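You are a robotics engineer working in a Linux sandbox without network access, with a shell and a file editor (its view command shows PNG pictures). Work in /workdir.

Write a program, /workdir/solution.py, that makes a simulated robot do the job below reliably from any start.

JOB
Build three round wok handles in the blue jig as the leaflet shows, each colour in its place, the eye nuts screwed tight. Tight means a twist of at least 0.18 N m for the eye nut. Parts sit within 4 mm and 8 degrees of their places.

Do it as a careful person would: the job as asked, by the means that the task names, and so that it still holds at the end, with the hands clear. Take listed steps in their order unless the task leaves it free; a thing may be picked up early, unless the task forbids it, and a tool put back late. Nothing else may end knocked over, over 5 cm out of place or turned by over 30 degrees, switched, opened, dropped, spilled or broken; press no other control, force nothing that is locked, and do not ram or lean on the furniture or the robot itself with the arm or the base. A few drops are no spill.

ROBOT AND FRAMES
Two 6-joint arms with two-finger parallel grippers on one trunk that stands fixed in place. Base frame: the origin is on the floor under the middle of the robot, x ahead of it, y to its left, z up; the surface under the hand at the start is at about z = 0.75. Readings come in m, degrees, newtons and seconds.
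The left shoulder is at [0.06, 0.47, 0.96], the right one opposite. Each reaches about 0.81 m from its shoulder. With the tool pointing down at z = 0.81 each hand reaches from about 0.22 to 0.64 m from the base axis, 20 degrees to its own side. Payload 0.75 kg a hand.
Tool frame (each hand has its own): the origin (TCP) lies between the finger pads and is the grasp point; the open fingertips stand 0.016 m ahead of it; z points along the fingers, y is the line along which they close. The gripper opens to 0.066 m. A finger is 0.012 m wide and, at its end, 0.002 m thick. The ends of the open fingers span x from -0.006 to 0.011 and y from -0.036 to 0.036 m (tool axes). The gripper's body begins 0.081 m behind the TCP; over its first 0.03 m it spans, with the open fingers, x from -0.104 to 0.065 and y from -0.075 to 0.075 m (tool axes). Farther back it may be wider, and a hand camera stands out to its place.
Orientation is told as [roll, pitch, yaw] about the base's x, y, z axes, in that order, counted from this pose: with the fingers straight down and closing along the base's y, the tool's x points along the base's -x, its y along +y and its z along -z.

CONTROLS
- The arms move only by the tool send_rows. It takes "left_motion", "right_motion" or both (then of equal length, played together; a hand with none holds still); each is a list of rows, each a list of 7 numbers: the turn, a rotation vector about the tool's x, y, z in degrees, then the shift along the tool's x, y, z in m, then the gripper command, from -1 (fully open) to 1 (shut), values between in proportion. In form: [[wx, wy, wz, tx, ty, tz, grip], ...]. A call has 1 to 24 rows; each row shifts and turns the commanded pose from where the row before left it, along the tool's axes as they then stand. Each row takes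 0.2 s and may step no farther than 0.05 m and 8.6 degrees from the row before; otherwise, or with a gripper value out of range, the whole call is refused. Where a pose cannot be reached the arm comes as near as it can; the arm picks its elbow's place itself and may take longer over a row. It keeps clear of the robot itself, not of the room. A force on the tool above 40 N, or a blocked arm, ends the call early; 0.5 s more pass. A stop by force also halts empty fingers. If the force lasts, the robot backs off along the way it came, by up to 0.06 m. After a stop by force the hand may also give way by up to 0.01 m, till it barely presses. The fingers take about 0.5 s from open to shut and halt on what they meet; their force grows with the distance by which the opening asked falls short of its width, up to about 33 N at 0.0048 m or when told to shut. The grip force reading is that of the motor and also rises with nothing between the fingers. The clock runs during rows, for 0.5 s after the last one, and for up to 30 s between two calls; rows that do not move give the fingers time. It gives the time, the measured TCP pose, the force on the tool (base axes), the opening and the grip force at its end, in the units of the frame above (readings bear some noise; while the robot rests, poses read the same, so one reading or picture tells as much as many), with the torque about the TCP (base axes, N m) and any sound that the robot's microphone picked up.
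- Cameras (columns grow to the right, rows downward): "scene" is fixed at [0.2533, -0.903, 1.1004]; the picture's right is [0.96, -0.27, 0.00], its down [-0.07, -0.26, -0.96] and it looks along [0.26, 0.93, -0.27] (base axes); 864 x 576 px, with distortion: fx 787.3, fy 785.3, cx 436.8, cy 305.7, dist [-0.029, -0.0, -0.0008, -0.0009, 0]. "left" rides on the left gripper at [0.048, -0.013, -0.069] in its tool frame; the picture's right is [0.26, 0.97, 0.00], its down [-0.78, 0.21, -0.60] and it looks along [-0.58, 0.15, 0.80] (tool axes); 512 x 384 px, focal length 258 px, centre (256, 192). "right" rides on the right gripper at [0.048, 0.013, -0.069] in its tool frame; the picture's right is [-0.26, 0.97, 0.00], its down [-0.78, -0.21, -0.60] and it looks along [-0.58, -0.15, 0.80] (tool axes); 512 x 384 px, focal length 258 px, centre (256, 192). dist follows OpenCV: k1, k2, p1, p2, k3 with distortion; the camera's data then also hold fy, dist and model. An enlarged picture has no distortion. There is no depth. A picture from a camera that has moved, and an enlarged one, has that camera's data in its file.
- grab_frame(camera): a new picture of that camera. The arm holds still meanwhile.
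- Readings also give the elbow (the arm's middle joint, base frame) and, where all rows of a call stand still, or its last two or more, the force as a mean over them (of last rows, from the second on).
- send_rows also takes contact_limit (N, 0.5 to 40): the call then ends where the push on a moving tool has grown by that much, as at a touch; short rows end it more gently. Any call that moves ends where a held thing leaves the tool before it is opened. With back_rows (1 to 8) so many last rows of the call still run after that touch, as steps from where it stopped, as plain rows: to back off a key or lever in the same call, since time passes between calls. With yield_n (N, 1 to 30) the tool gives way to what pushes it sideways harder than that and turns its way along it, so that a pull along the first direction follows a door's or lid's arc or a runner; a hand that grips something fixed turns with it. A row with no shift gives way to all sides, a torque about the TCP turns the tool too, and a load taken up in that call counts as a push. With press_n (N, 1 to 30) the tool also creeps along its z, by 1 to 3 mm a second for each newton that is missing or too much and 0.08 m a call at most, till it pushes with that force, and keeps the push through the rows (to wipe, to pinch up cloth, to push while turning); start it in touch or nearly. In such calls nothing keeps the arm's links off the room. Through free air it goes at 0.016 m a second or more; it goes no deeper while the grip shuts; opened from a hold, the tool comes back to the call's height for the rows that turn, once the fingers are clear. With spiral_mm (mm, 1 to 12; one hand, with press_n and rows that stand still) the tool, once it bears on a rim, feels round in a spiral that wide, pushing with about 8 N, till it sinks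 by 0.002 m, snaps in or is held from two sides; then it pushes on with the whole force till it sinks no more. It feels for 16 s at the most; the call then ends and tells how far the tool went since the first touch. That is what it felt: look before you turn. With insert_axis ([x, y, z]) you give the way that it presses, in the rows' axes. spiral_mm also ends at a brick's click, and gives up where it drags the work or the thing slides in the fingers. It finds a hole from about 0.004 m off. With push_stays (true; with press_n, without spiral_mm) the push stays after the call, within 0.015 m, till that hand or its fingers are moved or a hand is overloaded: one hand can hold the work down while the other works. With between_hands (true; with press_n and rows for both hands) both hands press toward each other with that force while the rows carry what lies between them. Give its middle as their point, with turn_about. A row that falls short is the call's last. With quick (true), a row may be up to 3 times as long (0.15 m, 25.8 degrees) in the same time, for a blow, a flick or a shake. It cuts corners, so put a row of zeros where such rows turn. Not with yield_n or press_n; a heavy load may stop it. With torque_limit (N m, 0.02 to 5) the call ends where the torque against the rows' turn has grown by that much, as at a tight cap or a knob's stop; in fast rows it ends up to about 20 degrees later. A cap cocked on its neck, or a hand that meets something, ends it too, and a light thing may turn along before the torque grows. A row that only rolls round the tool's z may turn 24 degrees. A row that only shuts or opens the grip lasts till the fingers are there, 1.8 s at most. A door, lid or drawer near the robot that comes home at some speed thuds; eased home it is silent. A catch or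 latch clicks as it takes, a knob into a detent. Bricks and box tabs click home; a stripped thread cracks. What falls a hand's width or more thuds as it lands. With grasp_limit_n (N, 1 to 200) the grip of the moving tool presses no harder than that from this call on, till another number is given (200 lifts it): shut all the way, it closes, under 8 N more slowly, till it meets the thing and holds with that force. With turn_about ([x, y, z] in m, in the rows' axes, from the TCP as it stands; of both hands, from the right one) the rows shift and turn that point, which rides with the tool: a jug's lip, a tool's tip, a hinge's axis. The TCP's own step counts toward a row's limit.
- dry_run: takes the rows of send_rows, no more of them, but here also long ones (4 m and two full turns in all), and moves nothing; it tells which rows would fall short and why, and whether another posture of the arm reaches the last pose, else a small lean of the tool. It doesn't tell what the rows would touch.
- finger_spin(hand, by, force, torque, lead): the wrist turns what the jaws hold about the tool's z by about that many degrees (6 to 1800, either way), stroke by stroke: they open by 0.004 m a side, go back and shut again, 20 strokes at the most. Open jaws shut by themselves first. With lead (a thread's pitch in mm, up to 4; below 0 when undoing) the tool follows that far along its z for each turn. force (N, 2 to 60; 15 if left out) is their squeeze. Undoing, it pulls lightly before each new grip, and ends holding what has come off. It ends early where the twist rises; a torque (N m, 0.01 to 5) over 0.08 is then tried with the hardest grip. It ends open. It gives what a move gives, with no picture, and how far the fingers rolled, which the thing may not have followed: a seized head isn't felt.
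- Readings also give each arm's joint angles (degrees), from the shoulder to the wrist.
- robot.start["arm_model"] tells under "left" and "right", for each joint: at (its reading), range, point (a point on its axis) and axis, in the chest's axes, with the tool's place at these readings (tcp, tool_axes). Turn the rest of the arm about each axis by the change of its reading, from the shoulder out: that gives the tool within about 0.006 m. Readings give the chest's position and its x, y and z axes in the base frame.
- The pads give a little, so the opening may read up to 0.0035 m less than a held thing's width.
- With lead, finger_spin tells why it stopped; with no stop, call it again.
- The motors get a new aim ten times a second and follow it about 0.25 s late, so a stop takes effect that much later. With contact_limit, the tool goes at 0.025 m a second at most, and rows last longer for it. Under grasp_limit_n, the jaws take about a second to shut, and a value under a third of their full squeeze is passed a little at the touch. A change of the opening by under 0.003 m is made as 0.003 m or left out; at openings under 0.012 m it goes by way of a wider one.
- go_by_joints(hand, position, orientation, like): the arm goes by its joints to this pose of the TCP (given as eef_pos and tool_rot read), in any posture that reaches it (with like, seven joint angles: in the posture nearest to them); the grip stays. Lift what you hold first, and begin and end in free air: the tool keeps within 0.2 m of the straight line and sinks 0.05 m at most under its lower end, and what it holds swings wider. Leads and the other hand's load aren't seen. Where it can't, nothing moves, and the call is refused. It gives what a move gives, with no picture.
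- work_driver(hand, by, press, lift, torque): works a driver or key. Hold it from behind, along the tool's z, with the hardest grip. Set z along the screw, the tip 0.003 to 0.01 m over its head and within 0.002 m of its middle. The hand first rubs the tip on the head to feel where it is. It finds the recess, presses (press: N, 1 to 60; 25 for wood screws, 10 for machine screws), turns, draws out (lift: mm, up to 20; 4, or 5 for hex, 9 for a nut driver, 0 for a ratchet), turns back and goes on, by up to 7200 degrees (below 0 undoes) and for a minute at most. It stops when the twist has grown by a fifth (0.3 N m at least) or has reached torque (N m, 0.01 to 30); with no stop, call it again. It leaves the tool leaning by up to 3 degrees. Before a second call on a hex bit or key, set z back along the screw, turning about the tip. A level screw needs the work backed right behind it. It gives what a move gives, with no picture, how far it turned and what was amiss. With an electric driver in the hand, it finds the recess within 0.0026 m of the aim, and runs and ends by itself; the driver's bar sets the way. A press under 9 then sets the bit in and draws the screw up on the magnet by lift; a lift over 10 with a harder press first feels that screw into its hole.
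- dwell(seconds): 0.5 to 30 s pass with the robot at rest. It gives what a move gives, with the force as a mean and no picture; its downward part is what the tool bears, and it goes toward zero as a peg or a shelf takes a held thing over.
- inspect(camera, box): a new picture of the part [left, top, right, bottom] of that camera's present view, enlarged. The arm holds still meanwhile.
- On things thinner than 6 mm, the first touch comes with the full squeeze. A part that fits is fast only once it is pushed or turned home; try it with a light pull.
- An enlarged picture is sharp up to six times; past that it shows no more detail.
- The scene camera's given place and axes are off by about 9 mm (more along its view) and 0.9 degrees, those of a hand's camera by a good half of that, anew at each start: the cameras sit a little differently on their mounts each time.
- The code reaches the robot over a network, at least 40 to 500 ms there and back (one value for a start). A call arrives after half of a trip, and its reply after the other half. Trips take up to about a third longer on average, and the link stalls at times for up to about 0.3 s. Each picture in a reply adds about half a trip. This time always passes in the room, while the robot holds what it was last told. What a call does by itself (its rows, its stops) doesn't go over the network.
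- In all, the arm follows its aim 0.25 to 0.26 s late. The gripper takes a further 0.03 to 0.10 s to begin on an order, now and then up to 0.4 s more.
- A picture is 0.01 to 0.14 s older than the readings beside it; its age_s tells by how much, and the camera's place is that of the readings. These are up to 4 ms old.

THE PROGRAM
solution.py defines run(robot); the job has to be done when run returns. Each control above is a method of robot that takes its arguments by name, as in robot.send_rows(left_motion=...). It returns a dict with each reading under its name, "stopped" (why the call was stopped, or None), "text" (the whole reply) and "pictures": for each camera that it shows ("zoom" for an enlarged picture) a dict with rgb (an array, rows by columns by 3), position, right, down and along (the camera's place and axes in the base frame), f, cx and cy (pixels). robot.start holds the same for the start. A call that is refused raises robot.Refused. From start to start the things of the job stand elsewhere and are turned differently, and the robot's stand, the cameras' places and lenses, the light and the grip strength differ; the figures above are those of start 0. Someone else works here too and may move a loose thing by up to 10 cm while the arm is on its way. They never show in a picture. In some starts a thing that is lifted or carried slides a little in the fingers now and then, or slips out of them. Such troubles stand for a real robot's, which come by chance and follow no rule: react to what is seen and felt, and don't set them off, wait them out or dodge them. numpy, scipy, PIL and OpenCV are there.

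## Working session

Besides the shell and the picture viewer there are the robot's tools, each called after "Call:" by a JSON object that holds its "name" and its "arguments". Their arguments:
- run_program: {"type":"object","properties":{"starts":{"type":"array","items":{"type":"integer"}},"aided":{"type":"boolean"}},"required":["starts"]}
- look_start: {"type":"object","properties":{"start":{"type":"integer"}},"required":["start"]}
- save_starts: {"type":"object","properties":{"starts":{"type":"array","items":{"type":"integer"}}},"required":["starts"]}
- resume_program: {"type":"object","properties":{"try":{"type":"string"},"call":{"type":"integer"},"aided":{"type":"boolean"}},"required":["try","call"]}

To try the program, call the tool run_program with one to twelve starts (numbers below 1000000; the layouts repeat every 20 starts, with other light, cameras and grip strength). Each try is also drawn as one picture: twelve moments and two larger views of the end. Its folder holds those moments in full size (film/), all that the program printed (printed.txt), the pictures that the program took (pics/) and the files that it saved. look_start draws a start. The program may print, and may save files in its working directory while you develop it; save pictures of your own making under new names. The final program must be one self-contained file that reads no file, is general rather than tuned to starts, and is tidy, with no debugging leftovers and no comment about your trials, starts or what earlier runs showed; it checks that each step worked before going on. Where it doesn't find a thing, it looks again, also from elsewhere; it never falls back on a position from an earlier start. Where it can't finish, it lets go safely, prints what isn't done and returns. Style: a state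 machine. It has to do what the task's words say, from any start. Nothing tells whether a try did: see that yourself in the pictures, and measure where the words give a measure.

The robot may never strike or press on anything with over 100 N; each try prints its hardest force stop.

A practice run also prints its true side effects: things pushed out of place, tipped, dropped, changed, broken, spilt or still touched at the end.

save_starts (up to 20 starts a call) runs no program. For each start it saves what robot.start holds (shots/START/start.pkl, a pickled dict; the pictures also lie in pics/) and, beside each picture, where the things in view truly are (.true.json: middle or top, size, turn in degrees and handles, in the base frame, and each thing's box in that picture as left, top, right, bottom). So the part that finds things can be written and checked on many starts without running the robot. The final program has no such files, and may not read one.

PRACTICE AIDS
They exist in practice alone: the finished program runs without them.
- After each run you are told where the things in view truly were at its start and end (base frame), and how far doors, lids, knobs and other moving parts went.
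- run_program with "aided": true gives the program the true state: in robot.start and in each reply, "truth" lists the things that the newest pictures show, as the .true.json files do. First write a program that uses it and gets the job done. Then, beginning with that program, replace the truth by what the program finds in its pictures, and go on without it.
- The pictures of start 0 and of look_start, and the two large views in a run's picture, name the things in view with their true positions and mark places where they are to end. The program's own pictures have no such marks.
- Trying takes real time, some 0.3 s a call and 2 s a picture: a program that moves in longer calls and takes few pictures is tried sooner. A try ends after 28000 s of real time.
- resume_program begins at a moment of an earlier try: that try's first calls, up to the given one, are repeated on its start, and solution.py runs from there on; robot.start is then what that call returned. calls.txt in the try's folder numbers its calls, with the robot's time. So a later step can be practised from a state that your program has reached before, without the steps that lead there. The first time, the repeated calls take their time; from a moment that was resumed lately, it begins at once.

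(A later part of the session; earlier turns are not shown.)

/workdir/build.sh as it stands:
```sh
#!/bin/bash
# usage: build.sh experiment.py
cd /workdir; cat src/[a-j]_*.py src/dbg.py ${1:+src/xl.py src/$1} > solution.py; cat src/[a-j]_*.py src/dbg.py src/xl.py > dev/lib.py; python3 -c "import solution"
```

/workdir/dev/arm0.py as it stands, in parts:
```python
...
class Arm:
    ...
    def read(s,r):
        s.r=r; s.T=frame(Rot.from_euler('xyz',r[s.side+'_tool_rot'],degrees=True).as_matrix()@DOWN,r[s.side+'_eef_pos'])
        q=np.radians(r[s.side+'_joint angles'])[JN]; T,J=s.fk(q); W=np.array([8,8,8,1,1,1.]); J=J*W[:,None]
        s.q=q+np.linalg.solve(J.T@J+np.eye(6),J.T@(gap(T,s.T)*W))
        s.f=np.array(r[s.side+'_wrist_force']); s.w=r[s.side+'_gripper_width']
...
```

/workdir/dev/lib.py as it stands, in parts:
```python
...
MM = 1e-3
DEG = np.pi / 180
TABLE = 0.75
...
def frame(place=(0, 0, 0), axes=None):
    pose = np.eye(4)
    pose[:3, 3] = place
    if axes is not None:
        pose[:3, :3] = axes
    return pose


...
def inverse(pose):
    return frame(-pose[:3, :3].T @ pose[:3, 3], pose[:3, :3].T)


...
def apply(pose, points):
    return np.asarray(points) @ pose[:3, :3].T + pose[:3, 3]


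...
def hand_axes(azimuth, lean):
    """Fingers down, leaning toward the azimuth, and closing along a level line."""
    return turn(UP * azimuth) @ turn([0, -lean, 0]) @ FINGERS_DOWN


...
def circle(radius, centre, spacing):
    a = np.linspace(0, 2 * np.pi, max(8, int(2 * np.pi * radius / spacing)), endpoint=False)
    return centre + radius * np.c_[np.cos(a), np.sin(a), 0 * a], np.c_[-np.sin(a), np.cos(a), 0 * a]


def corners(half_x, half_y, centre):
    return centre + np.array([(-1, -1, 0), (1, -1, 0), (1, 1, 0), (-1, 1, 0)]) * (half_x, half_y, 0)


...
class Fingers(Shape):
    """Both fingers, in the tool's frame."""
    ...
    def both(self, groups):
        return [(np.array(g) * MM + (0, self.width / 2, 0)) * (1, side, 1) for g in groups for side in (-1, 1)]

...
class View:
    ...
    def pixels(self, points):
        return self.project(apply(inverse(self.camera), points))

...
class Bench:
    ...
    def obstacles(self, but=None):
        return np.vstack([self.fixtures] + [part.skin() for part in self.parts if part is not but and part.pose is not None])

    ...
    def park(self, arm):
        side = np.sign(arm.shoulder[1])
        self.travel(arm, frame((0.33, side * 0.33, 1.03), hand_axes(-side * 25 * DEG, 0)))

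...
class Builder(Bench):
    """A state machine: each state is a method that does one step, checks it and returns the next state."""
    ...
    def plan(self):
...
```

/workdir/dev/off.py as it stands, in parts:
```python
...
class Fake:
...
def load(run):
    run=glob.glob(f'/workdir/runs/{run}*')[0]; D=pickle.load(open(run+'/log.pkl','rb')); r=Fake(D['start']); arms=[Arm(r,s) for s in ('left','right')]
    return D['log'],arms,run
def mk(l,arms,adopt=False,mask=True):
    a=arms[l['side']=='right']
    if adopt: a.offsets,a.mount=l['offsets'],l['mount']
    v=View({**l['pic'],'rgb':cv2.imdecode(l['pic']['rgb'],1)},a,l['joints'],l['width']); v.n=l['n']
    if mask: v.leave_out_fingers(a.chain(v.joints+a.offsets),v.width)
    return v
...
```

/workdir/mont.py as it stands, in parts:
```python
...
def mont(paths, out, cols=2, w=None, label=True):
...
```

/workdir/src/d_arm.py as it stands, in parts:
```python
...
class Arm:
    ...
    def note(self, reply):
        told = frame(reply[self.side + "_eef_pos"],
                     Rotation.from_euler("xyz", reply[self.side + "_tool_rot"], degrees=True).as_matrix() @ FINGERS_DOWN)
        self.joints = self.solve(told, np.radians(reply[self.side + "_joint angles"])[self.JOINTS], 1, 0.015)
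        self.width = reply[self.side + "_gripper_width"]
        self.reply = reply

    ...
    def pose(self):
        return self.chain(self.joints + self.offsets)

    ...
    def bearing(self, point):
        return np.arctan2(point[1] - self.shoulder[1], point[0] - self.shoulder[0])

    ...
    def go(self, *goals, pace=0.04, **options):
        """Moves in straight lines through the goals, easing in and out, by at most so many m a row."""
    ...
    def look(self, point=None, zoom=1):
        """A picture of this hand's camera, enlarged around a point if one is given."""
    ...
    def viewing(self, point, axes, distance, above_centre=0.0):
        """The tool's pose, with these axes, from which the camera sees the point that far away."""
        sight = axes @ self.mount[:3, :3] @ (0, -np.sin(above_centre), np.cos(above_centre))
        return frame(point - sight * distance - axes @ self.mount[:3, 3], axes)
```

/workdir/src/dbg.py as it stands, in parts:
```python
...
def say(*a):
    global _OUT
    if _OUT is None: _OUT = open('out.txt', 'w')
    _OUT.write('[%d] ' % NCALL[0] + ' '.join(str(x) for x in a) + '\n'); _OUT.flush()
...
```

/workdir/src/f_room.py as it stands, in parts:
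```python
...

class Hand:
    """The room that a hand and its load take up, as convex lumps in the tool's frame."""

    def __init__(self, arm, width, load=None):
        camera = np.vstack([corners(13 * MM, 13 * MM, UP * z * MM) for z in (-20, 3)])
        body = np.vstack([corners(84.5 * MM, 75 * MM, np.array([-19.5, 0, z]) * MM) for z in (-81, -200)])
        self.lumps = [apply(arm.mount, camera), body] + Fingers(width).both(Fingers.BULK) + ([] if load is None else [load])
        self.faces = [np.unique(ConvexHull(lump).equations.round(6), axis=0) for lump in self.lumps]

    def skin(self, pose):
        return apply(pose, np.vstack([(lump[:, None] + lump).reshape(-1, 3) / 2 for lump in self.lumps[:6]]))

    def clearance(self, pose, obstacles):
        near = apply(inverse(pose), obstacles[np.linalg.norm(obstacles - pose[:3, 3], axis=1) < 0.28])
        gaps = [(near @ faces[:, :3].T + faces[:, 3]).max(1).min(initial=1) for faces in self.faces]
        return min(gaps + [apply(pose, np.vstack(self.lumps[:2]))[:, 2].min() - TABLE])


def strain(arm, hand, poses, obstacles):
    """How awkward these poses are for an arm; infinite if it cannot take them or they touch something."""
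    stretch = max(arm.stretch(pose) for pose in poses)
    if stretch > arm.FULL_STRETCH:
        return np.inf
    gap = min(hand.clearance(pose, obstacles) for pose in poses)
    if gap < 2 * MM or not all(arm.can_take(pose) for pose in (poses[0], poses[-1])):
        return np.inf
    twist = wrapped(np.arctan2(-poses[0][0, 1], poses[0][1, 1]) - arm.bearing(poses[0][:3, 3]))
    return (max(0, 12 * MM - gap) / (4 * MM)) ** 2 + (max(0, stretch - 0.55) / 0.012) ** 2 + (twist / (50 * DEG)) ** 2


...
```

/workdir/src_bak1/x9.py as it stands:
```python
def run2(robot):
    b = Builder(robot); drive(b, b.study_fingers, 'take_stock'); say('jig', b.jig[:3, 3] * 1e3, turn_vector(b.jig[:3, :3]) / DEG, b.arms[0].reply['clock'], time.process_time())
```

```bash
            parts = [part for part in self.parts if part.kind is kind and part.colour == kind.colours[place] and part.place in [None] + later]
            self.move = min((self.next_move(part, place, spare) for part in parts), key=lambda move: move.cost)
            if self.move.cost < np.inf:
                return self.approach
        raise Trouble("no %s can be brought to its place" % kind.name)

    # ---- taking a part

    def approach(self):
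        _, arm, part, lean, azimuth, _, _ = self.move
        self.park(self.other(arm))
        self.travel(arm, backed_off(grip_pose(part.kind, part.foot, azimuth, lean), self.STAND_OFF))
        arm.set_jaws(part.kind.opening)
        view = arm.look() if part.kind is RODS else arm.look(part.middle, 2)
        pose, support = standing(view, part.kind.shape, part.pose, 10 * MM)
        note(view, [(part.kind.shape, pose)])
        say('  standing', (pose[:3, 3] - part.foot) * 1e3, '%.1f %.2f %.2f' % (wrapped(yaw_of(pose) - part.yaw) / DEG, support, colour_mismatch(view, part, pose)), tr(self.robot, part.kind.name, part.foot))
        if support < part.kind.plain:
            raise Trouble("the %s is not where it was" % part)
        if part.kind.shape.period:
            self.move = self.move._replace(azimuth=azimuth + wrapped(yaw_of(pose) - part.yaw))
        part.pose = pose
        return self.grasp

    def grasp(self):
        _, arm, part, lean, azimuth, _, _ = self.move
        grip = grip_pose(part.kind, part.foot, azimuth, lean)
        arm.go(backed_off(grip, 16 * MM), pace=0.02)
        arm.settle(backed_off(grip, 10 * MM), 1.5 * MM, 4 * MM)
        arm.settle(grip, 1.5 * MM, 1.2 * MM)
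        say('  grip off', difference(grip, arm.pose)[:3] * 1e3)
        arm.shut()
        self.in_hand, part.place = inverse(arm.pose) @ part.pose, None
        self.in_hand[1, 3] = 0
        self.check_hold()
        arm.go(moved(arm.pose, UP * self.LIFT), pace=0.02)
        self.look_in_hand()
        return self.carry

    def look_in_hand(self):
        """Makes sure of the held part and of how it sits in the fingers, and returns the picture."""
        self.check_hold()
        arm, part = self.move.arm, self.move.part
        view = arm.look(apply(part.pose, UP * 4 * MM), 2)
        pose, support = in_fingers(view, part.kind.shape, self.in_hand)
        note(view, [(part.kind.shape, view.camera @ inverse(arm.mount) @ pose)])
        say('  in hand', difference(self.in_hand, pose)[:3] * 1e3, difference(self.in_hand, pose)[3:] / DEG, '%.2f' % support, arm.width, tr(self.robot, part.kind.name, part.foot))
        if support > 0.3:
            self.in_hand = pose
        return view

    def holding(self, pose):
        """The tool's pose that gives the held part this pose."""
        return pose @ inverse(self.in_hand)

    def carry(self):
        _, arm, part, _, _, target, place = self.move
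        foot = target[:3, 3] if place is None else self.entry(part.kind, place)
        self.travel(arm, self.holding(frame(foot + UP * (self.HOVER + 10 * MM), target[:3, :3])))
        self.misses = 0
        return self.set_down if place is None else self.post_watcher

    def set_down(self):
        _, arm, part, _, _, target, _ = self.move
        self.look_in_hand()
        arm.settle(self.holding(moved(target, UP * 8 * MM)), 3 * MM, 4 * MM)
        arm.sink(self.holding(target)[2, 3] - 2 * MM, 4 * MM)
        self.check_hold()
        part.pose = upright((*part.foot[:2], TABLE), yaw_of(target))
        self.let_go(part.kind.opening)
        return self.plan

    def let_go(self, opening):
        arm = self.move.arm
        arm.set_jaws(opening)
        self.in_hand = None
        arm.go(backed_off(arm.pose, self.STAND_OFF), pace=0.02)

    # ---- fitting a part

    def post_watcher(self):
        _, arm, part, _, _, _, place = self.move
        if self.misses > 6:
            raise Trouble("the %s does not go on" % part)
        self.watch(self.other(arm), self.entry(part.kind, place), (15 if part.kind is RODS else 28) * DEG, self.misses // 2)
        return self.align

    def measure(self):
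        """How the held part is off its entry, seen by both hands: level shift of its foot, and turn. None if that is unclear."""
        _, arm, part, _, _, _, place = self.move
        shape, entry = part.kind.shape, self.entry(part.kind, place)
        if part.kind is RODS:
            mark = MOUTH, frame(entry, self.jig[:3, :3])
        else:
            mark = (CROWN if part.kind is NUTS else TIP), frame(entry)
        views = [self.look_in_hand(), self.other(arm).look(entry + UP * 12 * MM, 3.5)]
        views[1].leave_out_fingers(arm.pose, arm.width)
        sideways, shifts, tilts, spins, supports = [], [], [], [], []
        for view in views:
            held, held_support = sighting(view, shape, arm.pose @ self.in_hand, 2 * MM if view.arm is arm else 7 * MM,
                                          2 * DEG, 2 * DEG if shape.period else 1e-5)
            view.leave_out(apply(held, shape.skin))
            found, mark_support = sighting(view, *mark, 6 * MM, 1 * DEG, 1 * DEG)
            note(view, [(shape, held), (mark[0], found)])
            sideways.append(unit(np.cross(UP, entry - view.camera[:3, 3]))[:2])
            shifts.append(sideways[-1] @ (held - found)[:2, 3])
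            tilts.append(sideways[-1] @ held[:2, 2])
            spins.append(wrapped(yaw_of(held) - yaw_of(found), np.pi / 2))
            supports += [held_support, mark_support]
        shift, tilt = np.linalg.solve(sideways, np.c_[shifts, tilts]).T
        say('  measure', shift * 1e3, 'tilt', tilt / DEG, 'spin', np.array(spins) / DEG, 'sup', np.array(supports), 'dz', (np.array([(held - arm.pose @ self.in_hand)[2, 3], found[2, 3] - entry[2]]) * 1e3), 'det %.2f' % np.linalg.det(sideways))
        if min(supports) > 0.25:
            return shift, np.array([-tilt[1], tilt[0], np.mean(spins) if part.kind is RODS else 0])

    def align(self):
        _, arm, part, _, _, _, place = self.move
        entry = self.entry(part.kind, place)
        leeway = {RODS.name: 0.55 * MM, NUTS.name: 0.7 * MM}.get(part.kind.name, 1.0 * MM)
        for attempt in range(8):
            seen = self.measure()
            if seen is None:
                break
            shift, twist = seen
            foot = (arm.pose @ self.in_hand)[:3, 3]
            gap = foot[2] - entry[2]
            miss = shift + (arm.chain(arm.dipped(gap) + arm.offsets) @ self.in_hand)[:2, 3] - foot[:2]
            askew = np.linalg.norm(twist) > (1.5 if part.kind is RODS else 2.5) * DEG * (1 + attempt / 7)
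            say('  miss', miss * 1e3, 'gap %.1f' % (gap * 1e3))
            if np.linalg.norm(miss) < leeway * (1 + attempt / 10) and not askew and 2 * MM < gap < 22 * MM:
                return self.insert
            rise = self.HOVER - gap if abs(self.HOVER - gap) > 4 * MM else 0
            miss += (shift - miss) * -rise / max(gap, MM)
            goal = frame(foot + (*-miss, rise), turn(-twist * askew)) @ frame(-foot) @ arm.pose
            arm.settle(goal @ self.in_hand, 0.35 * MM, 6 * MM, self.in_hand)
        self.misses += 2
        return self.post_watcher

    def insert(self):
        _, arm, part, _, _, target, place = self.move
        entry = self.entry(part.kind, place)
        above = (arm.pose - arm.pose @ self.in_hand)[2, 3]
        entered = arm.sink(entry[2] + above - 9 * MM)
        self.check_hold()
        say('  entered', entered, '%.1f' % ((part.foot[2] - entry[2]) * 1e3), tr(self.robot, part.kind.name, entry))
        if part.kind is NUTS:
            entered = self.nut_on_tip()
        if not entered:
            self.misses += 1
            arm.dip(part.foot[2] - entry[2] - self.HOVER)
            return self.post_watcher
        if part.kind is NUTS:
            self.park(self.other(arm))
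            self.strokes, self.stroke_start = 0, arm.pose
            return self.screw
        hand, obstacles, depth = Hand(arm, part.kind.opening), self.obstacles(part), 0
        while (depth < part.foot[2] - target[2, 3] - 4 * MM
               and hand.clearance(moved(arm.pose, -UP * (depth + 2 * MM)), obstacles) > 9 * MM):
            depth += 2 * MM
        say('  deeper %.0f fall %.0f' % (depth * 1e3, (part.foot[2] - depth - target[2, 3]) * 1e3))
        if depth:
            arm.go(moved(arm.pose, -UP * depth), pace=0.008)
        part.pose, part.place = target, place
        self.let_go(part.kind.opening)
        return self.verify

    def nut_on_tip(self):
        """Whether the watching hand sees the held nut down on the rod's tip."""
        _, arm, part, _, _, _, place = self.move
        entry = self.entry(NUTS, place)
        view = self.other(arm).look(entry, 3.5)
        view.leave_out_fingers(arm.pose, arm.width)
        nut, nut_support = sighting(view, NUT, part.pose, 6 * MM, 2 * DEG, 2 * DEG)
        view.leave_out(apply(nut, NUT.skin))
        crown, crown_support = sighting(view, CROWN, frame(entry), 6 * MM, 1 * DEG)
        note(view, [(NUT, nut), (CROWN, crown)])
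        off = view.camera[:3, :3].T @ (nut - crown)[:3, 3]
        sight = unit(entry - view.camera[:3, 3])
        sideways = unit(np.cross(UP, sight))
        aside, sunk = (nut - crown)[:3, 3] @ sideways, (crown - nut)[:3, 3] @ np.cross(sight, sideways) / np.hypot(*sight[:2])
        say('  on tip: aside %.1f sunk %.1f' % (aside * 1e3, sunk * 1e3), '%.2f %.2f' % (nut_support, crown_support))
        return abs(aside) < 1.5 * MM and 1.5 * MM < sunk < 6 * MM

    def screw(self):
        """Gives the held nut half a turn, or what it takes to make it tight."""
        _, arm, part, _, _, target, place = self.move
        held_width = arm.width
        arm.lean_down(3 * MM)
        arm.roll(np.pi - arm.rolled(self.stroke_start), torque_limit=0.22)
        say('  stroke', self.strokes, '%.0f %.2f' % (arm.rolled(self.stroke_start) / DEG, arm.twist()), arm.width, (arm.pose[:3, 3] - self.entry(NUTS, place)) * 1e3)
        for _ in range(30):
            if arm.twist() > self.TIGHT or arm.twist() > 0.7 * self.TIGHT and arm.width > held_width + 2 * MM:
                part.pose, part.place = upright(target[:3, 3], yaw_of(arm.pose)), place
                self.tight.add(place)
                self.let_go(0.05)
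                self.watch(self.other(arm), self.entry(NUTS, place), 28 * DEG)
                return self.verify
            if arm.rolled(self.stroke_start) > np.pi - 8 * DEG or arm.width < MM:
                break
            arm.roll((6 if arm.twist() > 0.18 else 12) * DEG)
            say('    step', '%.0f %.2f' % (arm.rolled(self.stroke_start) / DEG, arm.twist()), arm.width)
        self.strokes += 1
        if self.strokes > 26:
            raise Trouble("the eye nut does not get tight")
        return self.regrip

    def regrip(self):
        """Opens the jaws, turns back and takes the ring of the nut again."""
        _, arm, part, lean, _, _, place = self.move
        behind = np.pi - arm.rolled(self.stroke_start)
        arm.lean_down(0)
        arm.set_jaws(0.05)
        arm.roll(-np.pi)
        foot = self.entry(NUTS, place) - UP * min(3 + self.strokes / 2, 9) * MM
        grip = frame(foot + UP * 35 * MM, self.stroke_start[:3, :3])
        arm.settle(grip, 1.5 * MM, 2.5 * MM)
        arm.shut()
        self.in_hand = inverse(arm.pose) @ upright(foot, yaw_of(arm.pose))
        say('  regrip %.0f' % (behind / DEG), difference(grip, arm.pose)[:3] * 1e3, arm.width)
        self.check_hold()
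        return self.screw

    def verify(self):
        _, arm, part, _, _, target, place = self.move
        view = self.other(arm).look(part.middle, 3)
        view.leave_out_fingers(arm.pose, arm.width)
        pose, support = sighting(view, part.kind.shape, part.pose, 6 * MM, 1 * DEG, 5 * DEG if part.kind is NUTS else 1e-5)
        note(view, [(part.kind.shape, pose)])
        say('  verify', (pose - target)[:3, 3] * 1e3, '%.2f' % support, tr(self.robot, part.kind.name, part.foot))
        if support < 0.3:
            part.place = None
            raise Trouble("the %s is not seated" % part)
        return self.plan

    # ---- troubles and the end

    def recover(self):
        if self.jig is None:
            return self.study_fingers
        _, arm, part, _, _, _, _ = self.move
        if part is None:
            return self.search_everywhere
        self.check_hold()
        if self.in_hand is not None:
            return None
        arm.set_jaws(max(part.kind.opening, arm.width))
        return self.search_nearby

    def search_nearby(self):
        part, spot = self.move.part, np.r_[self.move.part.foot[:2], TABLE]
        part.pose, part.place, self.move, self.views = None, None, NO_MOVE, []
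        for arm in (self.other(self.nearest(spot)), self.nearest(spot)):
            self.park(self.other(arm))
            for swing, ahead in ((-35, 0.05), (0, -0.06), (35, 0.05)):
                self.glance(arm, spot + heading(arm.bearing(spot)) * ahead, swing * DEG, -10 * DEG, 0.3)
        find_parts(self.views, self.parts, self.tiles(spot, 0.15))
        for v in self.views: note(v, [])
        say('  truth', tr(self.robot, part.kind.name, spot))
        if self.missing(): return None
        return self.plan

    def search_everywhere(self):
        self.views = []
        self.look_around()
        return self.take_stock

    def finish(self):
        for arm in self.arms:
            self.park(arm)
        return None
E
python3 - <<'E'
s=open('/workdir/src/b_shapes.py').read()
s=s.rstrip()+'''
CROWN = Turned([(r, z - 39) for r, z in END.profile / MM] + [(3, -9), (3, -1.2), (1.8, 0)], [(10.3, -9), (4.8, -9), (1.8, 0)])


'''
open('/workdir/src/b_shapes.py','w').write(s)
s=open('/workdir/src/xl.py').read()
a=s.index('def drive('); b=s.index('def run(')
s=s[:a]+'''def drive(b, state, until=None):
    while state is not None:
        snapshot(b, state.__name__); m = b.move
        if state.__name__ == until: break
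        if state.__name__ not in ('screw', 'regrip', 'grasp', 'align', 'insert', 'verify', 'plan', 'carry'):
            say(state.__name__, *((m.arm.side, m.part, 'to', m.place, 'lean %.0f az %.0f cost %.1f' % (m.lean / DEG, m.azimuth / DEG, m.cost), m.part.foot, 't', max(a.reply['clock'] for a in b.arms)) if state.__name__ == 'approach' else ()))
        try: state = state()
        except (Trouble, b.robot.Refused) as trouble:
            say('TROUBLE', state.__name__, trouble); b.troubles += 1
            state = b.recover if b.troubles <= 4 else None
        if b.robot.dumped < NCALL[0] - 150: dump(b.robot); b.robot.dumped = NCALL[0]
'''+s[b:]
s=s.replace("objs = b.arms + b.parts + ([b.move.part] if b.move and b.move.part else [])","objs = b.arms + b.parts")
open('/workdir/src/xl.py','w').write(s)
s=open('/workdir/src/dbg.py').read()
s=s.replace("s.npic = 0","s.npic = 0; s.dumped = 0")
open('/workdir/src/dbg.py','w').write(s)
E
sed -i 's/\[a-h\]_/[a-j]_/g' build.sh
cat > src/x9.py <<'E'
def run2(robot):
    b = Builder(robot); drive(b, b.study_fingers); say('end', b.arms[0].reply['clock'], time.process_time())
E
./build.sh x9.py
cat > dev/t19.py <<'E'
from off import *
lib.say=lambda *a:None
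for st in sys.argv[1:]:
    b0,T=survey('019_start'+st); b=Builder(b0.robot); b.arms,b.jig,b.views=b0.arms,b0.jig,b0.views; b.fixtures=apply(b.jig,JIG.skin())
    t=time.time()
    try: b.take_stock()
    except Trouble as e: print(st,e); continue
    print('start',st,b.order,'%.0fs'%(time.time()-t)); b.views=[]; pickle.dump((b.jig,[(p.pose) for p in b.parts],b.fixtures,b.order,[(a.offsets,a.mount) for a in b.arms]),open(f'/workdir/dev/stock{st}.pkl','wb')); out=[]; t=time.time()
    for k in range(40):
        try:
            if b.plan()==b.finish: break
        except Trouble as e: out.append(str(e)); break
        m=b.move; out.append('%s:%s>%s l%.0f c%.0f'%(m.arm.side[0],m.part.kind.name.split()[1],m.place,m.lean/DEG,m.cost))
        m.part.pose,m.part.place=m.target,m.place
    print(len(out),' | '.join(out),'%.0fs'%(time.time()-t),flush=True)
E
cd dev; (python3 t19.py 0 2 4 5 6 > /tmp/o1 2>&1 & python3 t19.py 8 9 10 12 13 > /tmp/o2 2>&1; wait); cat /tmp/o1 /tmp/o2
```

```text
start 0 [2, 1, 0] 19s
22 l:rod>1 l38 c10 | r:rod>2 l26 c0 | l:rod>1 l38 c2 | l:rod>0 l30 c0 | l:guard>None l22 c8 | r:guard>2 l22 c0 | l:guard>1 l38 c3 | l:guard>0 l22 c0 | r:grip>2 l46 c5 | r:grip>1 l30 c1 | r:grip>0 l46 c5 | l:band>None l22 c8 | r:band>2 l22 c0 | l:band>1 l38 c4 | l:band>0 l26 c0 | r:end>2 l26 c0 | r:end>1 l30 c1 | r:end>0 l46 c6 | r:nut>2 l16 c0 | r:nut>1 l24 c7 | r:nut>None l12 c13 | l:nut>0 l24 c2 56s
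start 2 [2, 1, 0] 20s
22 l:rod>1 l38 c10 | r:rod>2 l26 c0 | l:rod>1 l38 c1 | l:rod>0 l30 c0 | l:guard>None l22 c8 | r:guard>2 l22 c0 | l:guard>1 l38 c2 | l:guard>0 l42 c7 | r:grip>2 l26 c0 | r:grip>1 l30 c1 | r:grip>0 l46 c6 | l:band>None l22 c8 | r:band>2 l22 c0 | l:band>1 l38 c3 | l:band>0 l26 c0 | r:end>2 l30 c1 | r:end>1 l30 c1 | r:end>0 l46 c6 | r:nut>2 l16 c3 | r:nut>1 l24 c9 | r:nut>None l24 c14 | l:nut>0 l24 c2 63s
start 4 [2, 1, 0] 20s
18 l:rod>1 l38 c10 | r:rod>2 l26 c0 | l:rod>1 l38 c2 | l:rod>0 l30 c0 | l:guard>None l22 c8 | r:guard>2 l22 c0 | l:guard>1 l38 c3 | l:guard>0 l26 c5 | r:grip>2 l30 c0 | r:grip>1 l34 c3 | r:grip>0 l46 c5 | l:band>None l18 c8 | r:band>2 l22 c0 | l:band>1 l38 c3 | l:band>0 l26 c0 | r:end>1 l26 c1 | r:end>0 l42 c4 | no grip end can be brought to its place 69s
start 5 [2, 1, 0] 20s
21 l:rod>1 l38 c10 | r:rod>2 l26 c0 | l:rod>1 l38 c1 | l:rod>0 l30 c0 | r:guard>2 l42 c3 | l:guard>1 l38 c2 | l:guard>0 l26 c0 | r:grip>2 l26 c0 | r:grip>1 l30 c1 | r:grip>0 l42 c5 | l:band>None l22 c8 | r:band>2 l22 c0 | l:band>1 l38 c3 | l:band>0 l26 c0 | r:end>2 l22 c0 | r:end>1 l26 c1 | r:end>0 l42 c4 | r:nut>2 l24 c1 | r:nut>1 l24 c5 | r:nut>None l12 c12 | l:nut>0 l24 c2 48s
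start 6 [2, 1, 0] 20s
14 l:rod>1 l34 c10 | r:rod>2 l30 c0 | l:rod>1 l38 c2 | l:rod>0 l30 c0 | r:guard>2 l38 c2 | l:guard>1 l38 c2 | l:guard>0 l22 c0 | r:grip>2 l26 c0 | r:grip>1 l34 c1 | r:grip>0 l50 c6 | l:band>None l22 c8 | r:band>2 l22 c0 | l:band>1 l38 c3 | no grip band can be brought to its place 44s
start 8 [2, 1, 0] 19s
22 l:rod>1 l38 c10 | r:rod>2 l26 c0 | l:rod>1 l38 c2 | l:rod>0 l34 c1 | l:guard>None l22 c8 | r:guard>2 l22 c0 | l:guard>1 l42 c4 | l:guard>0 l46 c10 | r:grip>2 l22 c0 | r:grip>1 l30 c1 | r:grip>0 l50 c7 | l:band>None l22 c8 | r:band>2 l22 c0 | l:band>1 l42 c4 | l:band>0 l26 c0 | r:end>2 l34 c3 | r:end>1 l30 c0 | r:end>0 l46 c6 | r:nut>2 l16 c0 | r:nut>1 l24 c8 | r:nut>None l16 c13 | l:nut>0 l24 c4 60s
start 9 [2, 1, 0] 20s
21 l:rod>1 l38 c10 | r:rod>2 l26 c0 | l:rod>1 l38 c2 | l:rod>0 l34 c1 | l:guard>None l22 c8 | r:guard>2 l22 c0 | l:guard>1 l38 c3 | l:guard>0 l38 c4 | r:grip>2 l34 c2 | r:grip>1 l30 c1 | r:grip>0 l46 c5 | l:band>None l22 c8 | r:band>2 l22 c0 | l:band>1 l38 c4 | l:band>0 l26 c0 | r:end>2 l26 c2 | r:end>1 l30 c1 | r:end>0 l42 c5 | r:nut>2 l16 c1 | r:nut>1 l24 c7 | no eye nut can be brought to its place 59s
start 10 [2, 1, 0] 20s
18 l:rod>1 l38 c10 | r:rod>2 l26 c0 | l:rod>1 l38 c1 | l:rod>0 l30 c0 | l:guard>None l22 c8 | r:guard>2 l22 c0 | l:guard>1 l38 c3 | l:guard>0 l34 c3 | r:grip>2 l22 c0 | r:grip>1 l30 c0 | r:grip>0 l42 c5 | l:band>None l22 c8 | r:band>2 l22 c0 | l:band>1 l38 c3 | l:band>0 l22 c0 | r:end>1 l26 c0 | r:end>0 l42 c5 | no grip end can be brought to its place 74s
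start 12 [2, 1, 0] 20s
17 l:rod>0 l38 c10 | r:rod>2 l22 c0 | l:rod>0 l38 c10 | r:rod>1 l26 c0 | l:rod>0 l42 c3 | l:guard>None l22 c8 | r:guard>2 l22 c0 | l:guard>None l22 c8 | r:guard>1 l22 c0 | l:guard>0 l42 c3 | r:grip>2 l42 c4 | r:grip>1 l22 c0 | r:grip>0 l34 c1 | r:band>2 l26 c1 | l:band>None l22 c8 | r:band>1 l22 c0 | no grip band can be brought to its place 67s
start 13 [2, 1, 0] 20s
22 l:rod>1 l38 c10 | r:rod>2 l26 c0 | l:rod>1 l38 c2 | l:rod>0 l34 c1 | l:guard>None l22 c8 | r:guard>2 l22 c0 | l:guard>1 l42 c4 | l:guard>0 l30 c3 | r:grip>2 l30 c3 | r:grip>1 l30 c0 | r:grip>0 l46 c5 | l:band>None l22 c8 | r:band>2 l22 c0 | l:band>1 l38 c4 | l:band>0 l26 c0 | r:end>2 l22 c0 | r:end>1 l26 c0 | r:end>0 l42 c4 | r:nut>2 l16 c2 | r:nut>1 l24 c6 | r:nut>None l12 c14 | l:nut>0 l24 c3 57s
```

```bash
cd /workdir && cat > src/x10.py <<'E'
def run2(robot):
    b = from_truth2(robot, 0); L, R = b.arms
    b.park(L); b.park(R)
    for az in (0, 45, 90, 135, 180):
        G = frame((0.40, -0.14, 0.96), hand_axes(R.bearing((0.40, -0.14)) + (az - 90) * DEG, 0)); R.go(G)
        if az == 0: L.go(L.viewing(np.array([.40, -.14, 1.06]), hand_axes(-75 * DEG, 54 * DEG), .33, -2 * DEG))
        v = L.look(apply(R.pose, (0, 0, -.1)), 1.5); say(az, R.pose[:3, 3], L.pose[:3, 3])
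E
cat >> src/xl.py <<'E'
def from_truth2(robot, st):
    b = Builder(robot); b.jig, poses, b.fixtures, b.order, cal = pickle.load(open(f'/workdir/dev/stock{st}.pkl', 'rb'))
    for p, T in zip(b.parts, poses): p.pose = T
    for a, (o, m) in zip(b.arms, cal): a.offsets, a.mount = o, m
    return b
E
./build.sh x10.py
```

```text
(no output)
```

Call:
{"name": "run_program", "arguments": {"starts": [0]}}

```text
start 0: the program ran to its end; ended at 35 s after 13 calls; force stops 0; side effects: none; picture: runs/020_start0/film.png
truly, at the start (base frame, m): socket rod middle [0.623, 0.285, 0.834], turned -90.0 degrees; flame guard middle [0.521, 0.33, 0.756], turned -104.0 degrees; beech long grip middle [0.597, -0.258, 0.781], turned -105.0 degrees; red grip band middle [0.467, 0.146, 0.756], turned -98.0 degrees; green grip end middle [0.48, -0.403, 0.765], turned -107.0 degrees; socket rod middle [0.623, 0.225, 0.834], turned -90.0 degrees; flame guard middle [0.399, 0.179, 0.756], turned -61.0 degrees; green long grip middle [0.564, -0.418, 0.781], turned -58.0 degrees; white grip band middle [0.445, 0.338, 0.756], turned -80.0 degrees; black grip end middle [0.437, -0.272, 0.765], turned -103.0 degrees; socket rod middle [0.623, 0.165, 0.834], turned -90.0 degrees; flame guard middle [0.53, 0.192, 0.756], turned -102.0 degrees; black long grip middle [0.657, -0.11, 0.781], turned -70.0 degrees; yellow grip band middle [0.467, 0.201, 0.756], turned -92.0 degrees; beech grip end middle [0.626, -0.196, 0.765], turned -127.0 degrees; eye nut middle [0.369, -0.112, 0.77], turned -124.0 degrees
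truly, at the end (base frame, m): socket rod middle [0.623, 0.285, 0.834], turned -90.0 degrees; flame guard middle [0.521, 0.33, 0.756], turned -104.0 degrees; beech long grip middle [0.597, -0.258, 0.781], turned -105.0 degrees; red grip band middle [0.467, 0.146, 0.756], turned -98.0 degrees; green grip end middle [0.48, -0.403, 0.765], turned -107.0 degrees; socket rod middle [0.623, 0.225, 0.834], turned -90.0 degrees; flame guard middle [0.399, 0.179, 0.756], turned -61.0 degrees; green long grip middle [0.564, -0.418, 0.781], turned -58.0 degrees; white grip band middle [0.445, 0.338, 0.756], turned -80.0 degrees; black grip end middle [0.437, -0.272, 0.765], turned -103.0 degrees; socket rod middle [0.623, 0.165, 0.834], turned -90.0 degrees; flame guard middle [0.53, 0.192, 0.756], turned -102.0 degrees; black long grip middle [0.657, -0.11, 0.781], turned -70.0 degrees; yellow grip band middle [0.467, 0.201, 0.756], turned -92.0 degrees; eye nut middle [0.369, -0.112, 0.77], turned -124.0 degrees; eye nut middle [0.356, -0.242, 0.77], turned -110.0 degrees
```

```bash
cd /workdir/dev && cat > t20.py <<'E'
from off import *
log,arms,run=load('020'); _,_,_,_,cal=pickle.load(open('stock0.pkl','rb'))
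for a,(o,m) in zip(arms,cal): a.offsets,a.mount=o,m
ims=[]
for l in log:
    if l['kind']=='call' and 'right_eef_pos' in l['r']: arms[1].note(l['r'])
    if l['kind']=='pic':
        v=mk(l,arms,mask=False); im=cv2.resize((255*(v.rgb[...,::-1]/255.)**.5).astype(np.uint8),None,fx=1.25,fy=1.25)[::-1,::-1].copy(); H,W=im.shape[:2]
        for z in (-81,-111):
            P=v.pixels(apply(arms[1].pose,corners(.0845,.075,np.array([-19.5,0,z])*MM)))*1.25; P=(np.array([W,H])-P).astype(np.int32)
            cv2.polylines(im,[P],True,(0,255,0),1); cv2.circle(im,tuple(((P[1]+P[2])//2).tolist()),3,(0,0,255),-1)
        ims.append(im)
mont(ims,'/workdir/v/a.png',3)
E
python3 t20.py
```

```text
(no output)
```

View /workdir/v/a.png

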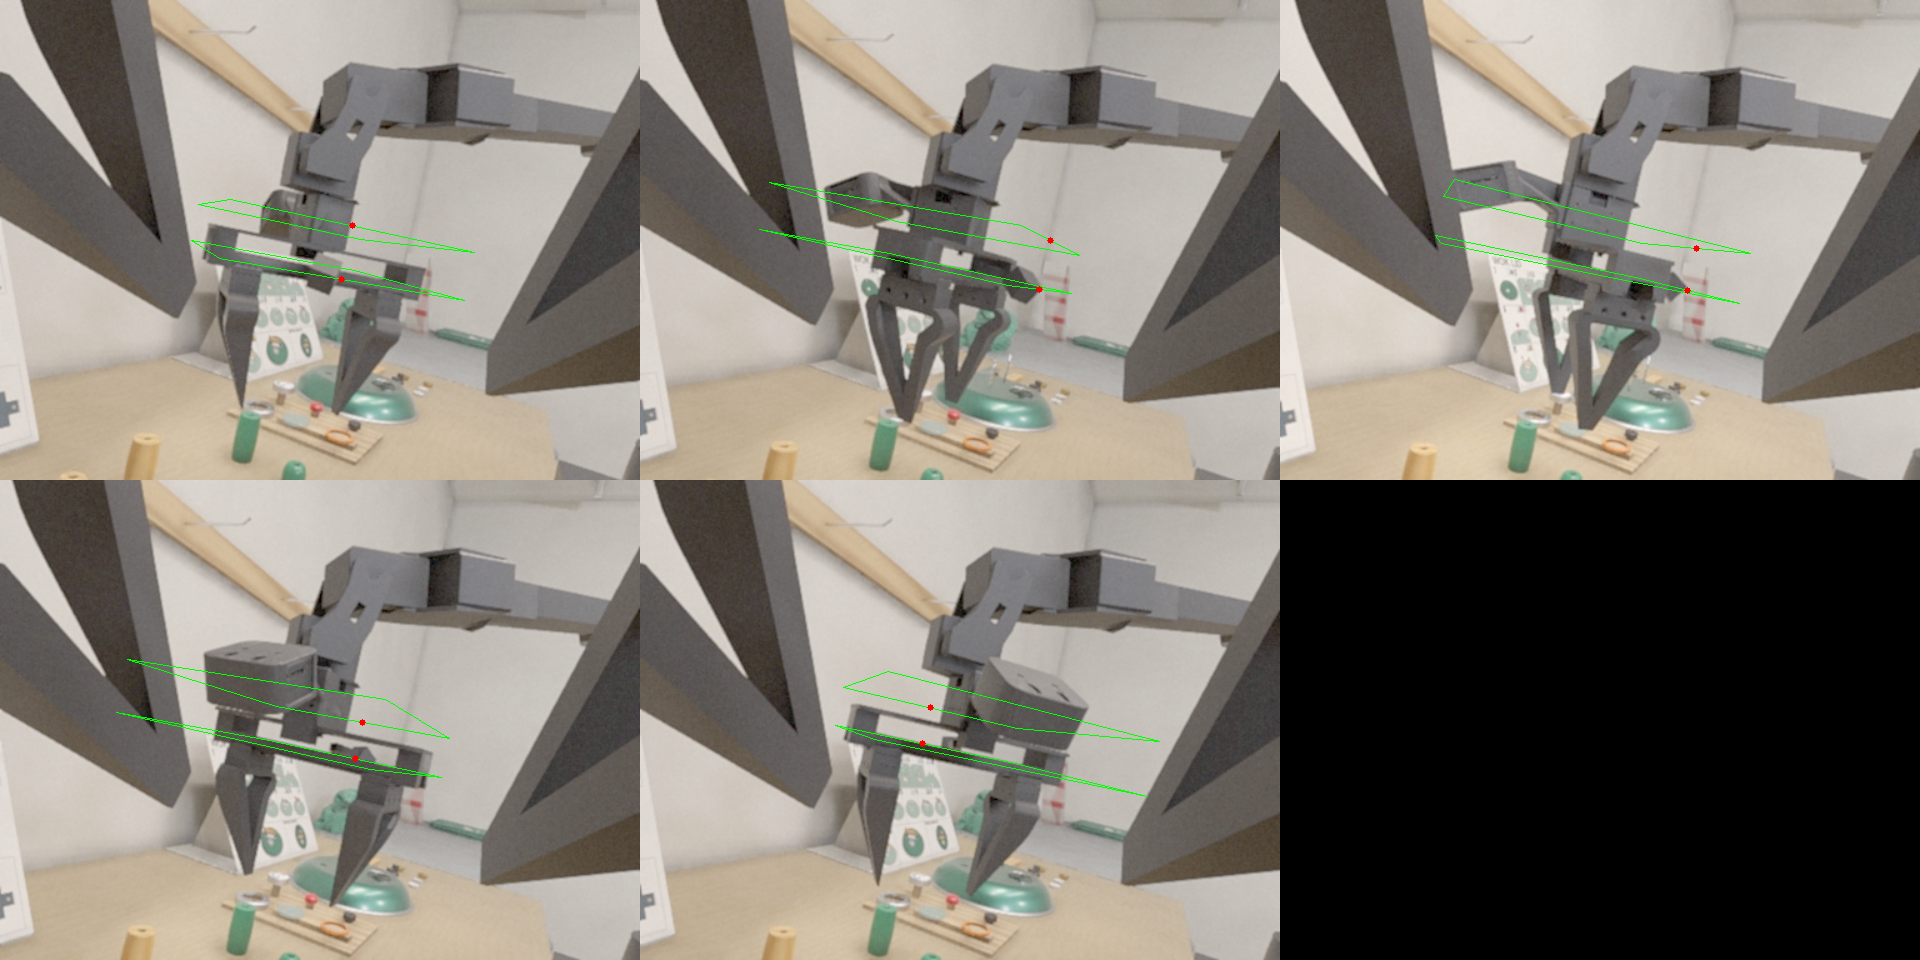

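```bash
cd /workdir/dev && cat > t20.py <<'E'
from off import *
log,arms,run=load('020'); _,_,_,_,cal=pickle.load(open('stock0.pkl','rb'))
for a,(o,m) in zip(arms,cal): a.offsets,a.mount=o,m
ims=[]
B=[((-17,23),(-75,75),(-100,-68)),((15,66),(-8,32),(-100,-62)),((-104,-20),(-24,24),(-146,-100)),((-30,30),(-32,32),(-230,-95))]
for l in log:
    if l['kind']=='call' and 'right_eef_pos' in l['r']: arms[1].note(l['r'])
    if l['kind']=='pic':
        v=mk(l,arms,mask=False); S=2.2; im=cv2.resize((255*(v.rgb[...,::-1]/255.)**.45).astype(np.uint8),None,fx=S,fy=S,interpolation=cv2.INTER_CUBIC)[::-1,::-1].copy(); H,W=im.shape[:2]
        T=arms[1].pose
        for b,c in list(zip([np.array(list(product(*b)))*MM for b in B],[(0,255,0),(0,0,255),(255,0,0),(0,200,200)]))+[(f,(255,0,255)) for f in Fingers(.066).both(Fingers.BULK)]:
            P=(np.array([W,H])-(v.pixels(apply(T,b))+.5)*S).astype(np.int32)
            cv2.polylines(im,[cv2.convexHull(P)],True,c,1)
        ims.append(im[130:800,220:860])
mont(ims,'/workdir/v/a.png',3)
E
python3 t20.py
```

```text
(no output)
```

View /workdir/v/a.png

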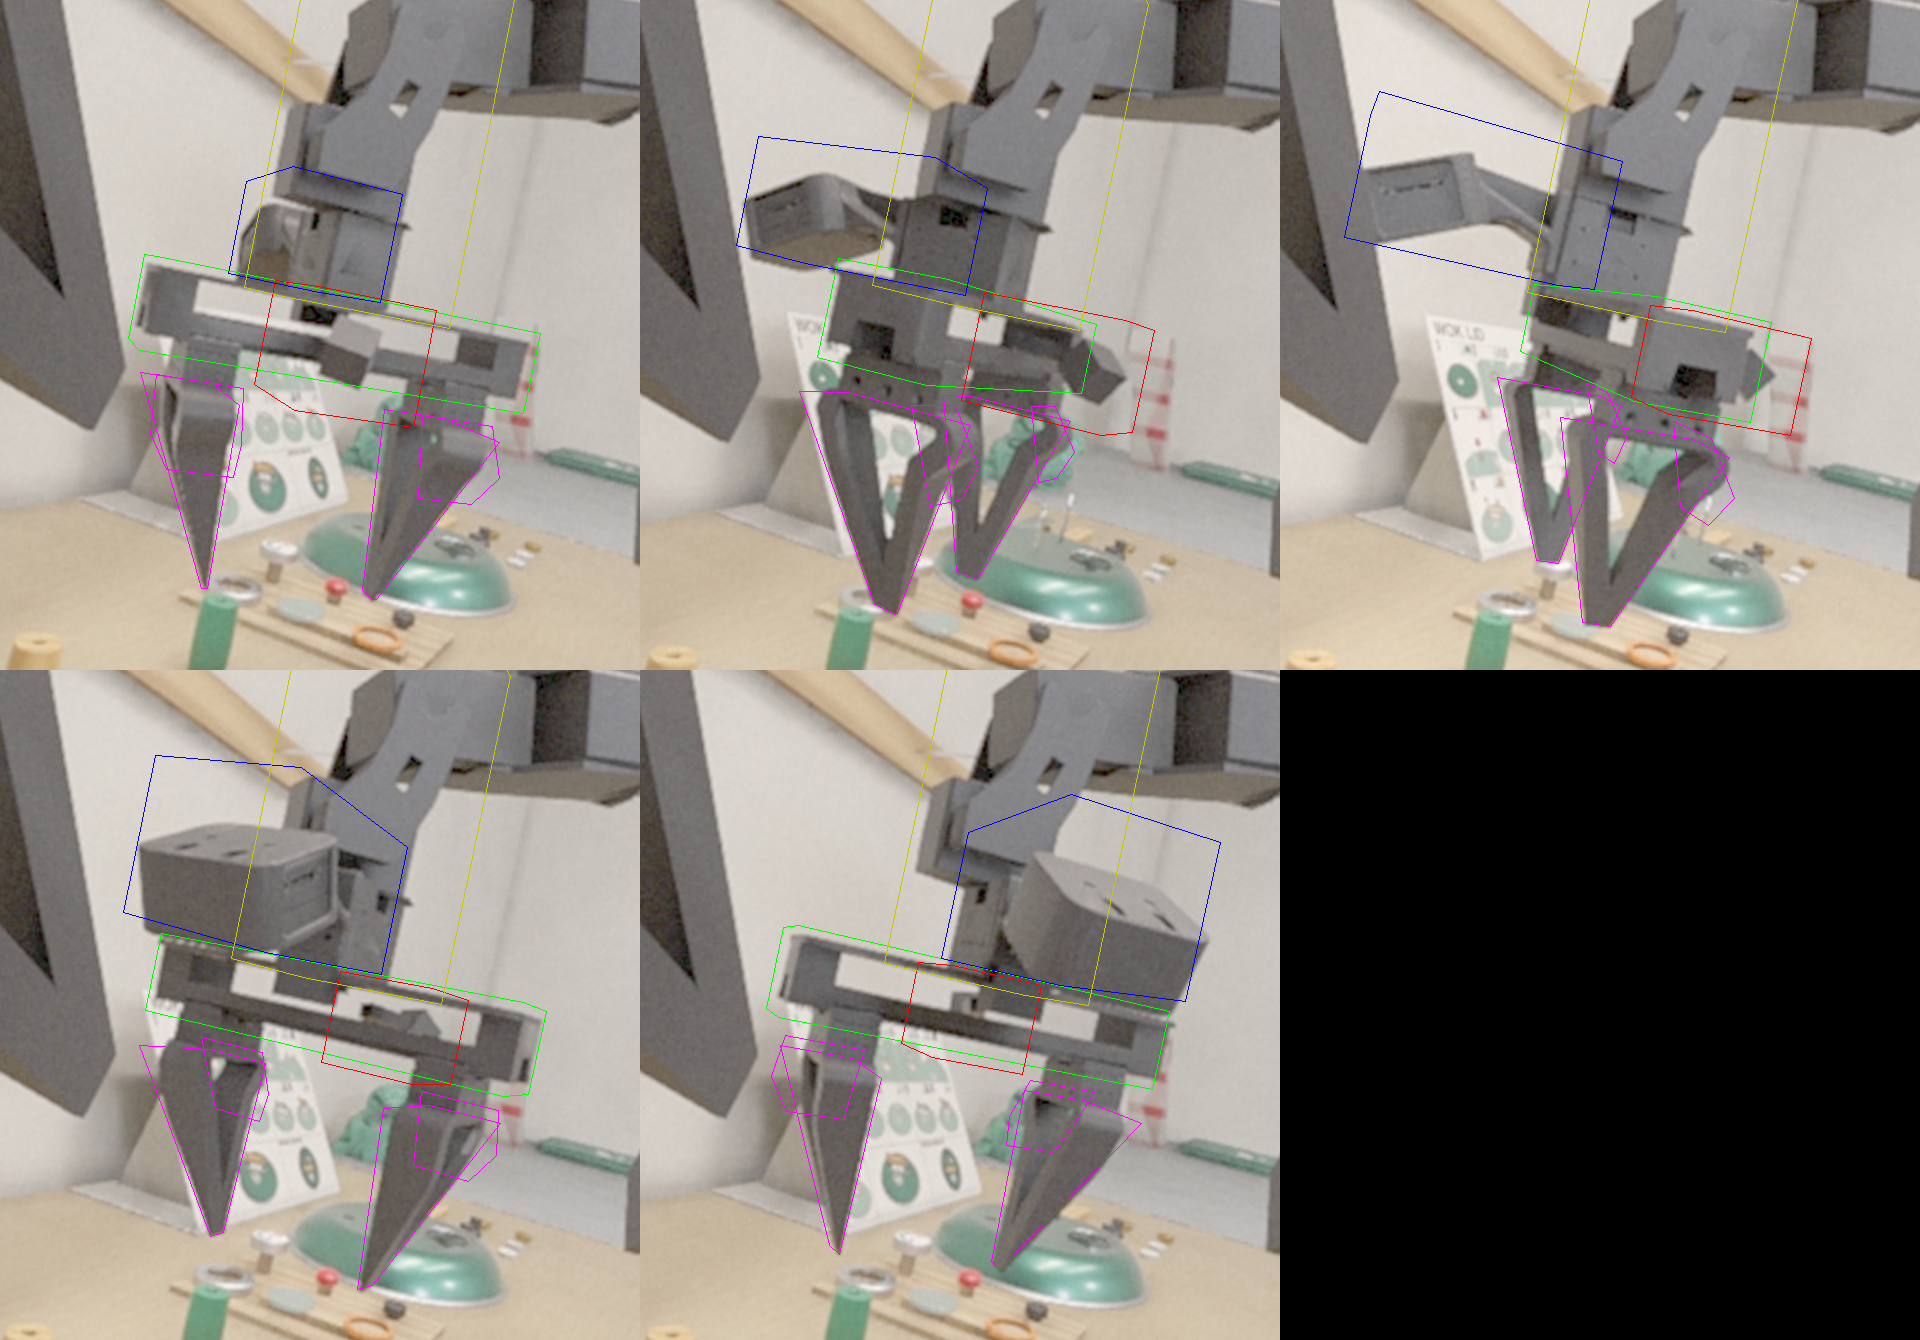

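```bash
cd /workdir && python3 - <<'E'
s=open('/workdir/src/f_room.py').read()
a=s.index('class Hand:'); b=s.index('def strain(')
s=s[:a]+'''class Hand:
    """The room that a hand and its load take up, as convex lumps in the tool's frame."""
    RAIL, HOUSING, WRIST = [(-19, 22), (-75, 75), (-100, -67)], [(-104, -20), (-24, 24), (-136, -100)], [(-34, 32), (-32, 32), (-230, -95)]

    def __init__(self, arm, width, load=None):
        camera = [(15, 66), arm.told_mount[1, 3] / MM + np.array([-19, 19]), (-100, -62)]
        self.lumps = [np.array(list(product(*spans))) * MM for spans in (self.RAIL, self.HOUSING, self.WRIST, camera)]
        self.lumps += Fingers(width).both(Fingers.BULK) + ([] if load is None else [load])
        self.faces = [np.unique(ConvexHull(lump).equations.round(6), axis=0) for lump in self.lumps]

    def skin(self, pose):
        return apply(pose, np.vstack([(lump[:, None] + lump).reshape(-1, 3) / 2 for lump in self.lumps[:8]]))

    def clearance(self, pose, obstacles):
        near = apply(inverse(pose), obstacles[np.linalg.norm(obstacles - pose[:3, 3], axis=1) < 0.26])
        gaps = [(near @ faces[:, :3].T + faces[:, 3]).max(1).min(initial=1) for faces in self.faces]
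        return min(gaps + [apply(pose, np.vstack(self.lumps[:4]))[:, 2].min() - TABLE])


'''+s[b:]
s=s.replace("    if gap < 2 * MM or not","    if gap < 3 * MM or not").replace("(max(0, 12 * MM - gap) / (4 * MM)) ** 2","(max(0, 14 * MM - gap) / (4 * MM)) ** 2")
open('/workdir/src/f_room.py','w').write(s)
E
./build.sh x9.py
cat > dev/t19.py <<'E'
from off import *
lib.say=lambda *a:None
for st in sys.argv[1:]:
    b=from_truth2(Fake(pickle.load(open(f'/workdir/shots/{st}/start.pkl','rb'))),st); out=[]; t=time.time()
    for k in range(40):
        try:
            if b.plan()==b.finish: break
        except Trouble as e: out.append(str(e)+str([(p.foot,round(p.yaw/DEG)) for p in b.parts if p.place is None and p.kind.name in str(e)])); break
        m=b.move; out.append('%s:%s>%s l%.0f c%.0f'%(m.arm.side[0],m.part.kind.name.split()[1],m.place,m.lean/DEG,m.cost))
        m.part.pose,m.part.place=m.target,m.place
    print('start',st,len(out),' | '.join(o for o in out if not o.endswith(('c0','c1','c2','c3'))),'%.0fs'%(time.time()-t),flush=True)
E
cd dev; (python3 t19.py 0 2 4 5 6 > /tmp/o1 2>&1 & python3 t19.py 8 9 10 12 13 > /tmp/o2 2>&1; wait); cat /tmp/o1 /tmp/o2
```

```text
start 0 22 l:rod>1 l38 c10 | l:guard>None l22 c8 | r:grip>2 l46 c4 | r:grip>0 l46 c5 | l:band>None l22 c8 | l:band>1 l38 c4 | r:end>0 l46 c6 | r:nut>1 l24 c7 | r:nut>None l12 c13 67s
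start 2 22 l:rod>1 l38 c10 | l:guard>None l22 c8 | l:guard>0 l38 c10 | r:grip>0 l46 c5 | l:band>None l22 c8 | r:end>0 l46 c6 | r:nut>1 l24 c9 | r:nut>None l12 c14 80s
start 4 18 l:rod>1 l38 c10 | l:guard>None l22 c8 | l:guard>0 l26 c7 | r:grip>0 l46 c5 | l:band>None l18 c8 | r:end>0 l42 c4 | no grip end can be brought to its place[(array([ 0.59, -0.1 ,  0.75]), 0)] 77s
start 5 21 l:rod>1 l38 c10 | r:grip>0 l42 c5 | l:band>None l22 c8 | r:end>0 l42 c4 | r:nut>1 l24 c5 | r:nut>None l12 c12 54s
start 6 14 l:rod>1 l34 c10 | r:grip>0 l50 c6 | l:band>None l22 c8 | no grip band can be brought to its place[(array([0.59, 0.06, 0.75]), 0)] 51s
start 8 22 l:rod>1 l38 c10 | l:guard>None l22 c8 | l:guard>1 l42 c4 | l:guard>0 l46 c12 | r:grip>0 l50 c7 | l:band>None l22 c8 | l:band>1 l42 c4 | r:end>2 l34 c4 | r:end>0 l46 c6 | r:nut>1 l24 c8 | r:nut>None l12 c14 | l:nut>0 l24 c4 72s
start 9 22 l:rod>1 l38 c10 | l:guard>None l22 c8 | l:guard>0 l34 c7 | r:grip>0 l46 c5 | l:band>None l22 c8 | l:band>1 l38 c4 | r:end>0 l42 c5 | r:nut>1 l24 c6 | r:nut>None l12 c13 71s
start 10 18 l:rod>1 l38 c10 | l:guard>None l22 c8 | l:guard>0 l34 c4 | r:grip>0 l42 c5 | l:band>None l22 c8 | r:end>0 l42 c5 | no grip end can be brought to its place[(array([ 0.58, -0.09,  0.75]), 0)] 79s
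start 12 17 l:rod>0 l38 c10 | l:rod>0 l38 c10 | l:guard>None l22 c8 | l:guard>None l22 c8 | r:grip>2 l42 c4 | l:band>None l22 c8 | no grip band can be brought to its place[(array([ 0.57, -0.05,  0.75]), 0)] 76s
start 13 22 l:rod>1 l38 c10 | l:guard>None l22 c8 | l:guard>1 l42 c4 | l:guard>0 l26 c5 | r:grip>0 l42 c5 | l:band>None l22 c8 | l:band>1 l38 c4 | r:end>0 l42 c4 | r:nut>1 l24 c6 | r:nut>None l12 c15 | l:nut>0 l24 c4 70s
```

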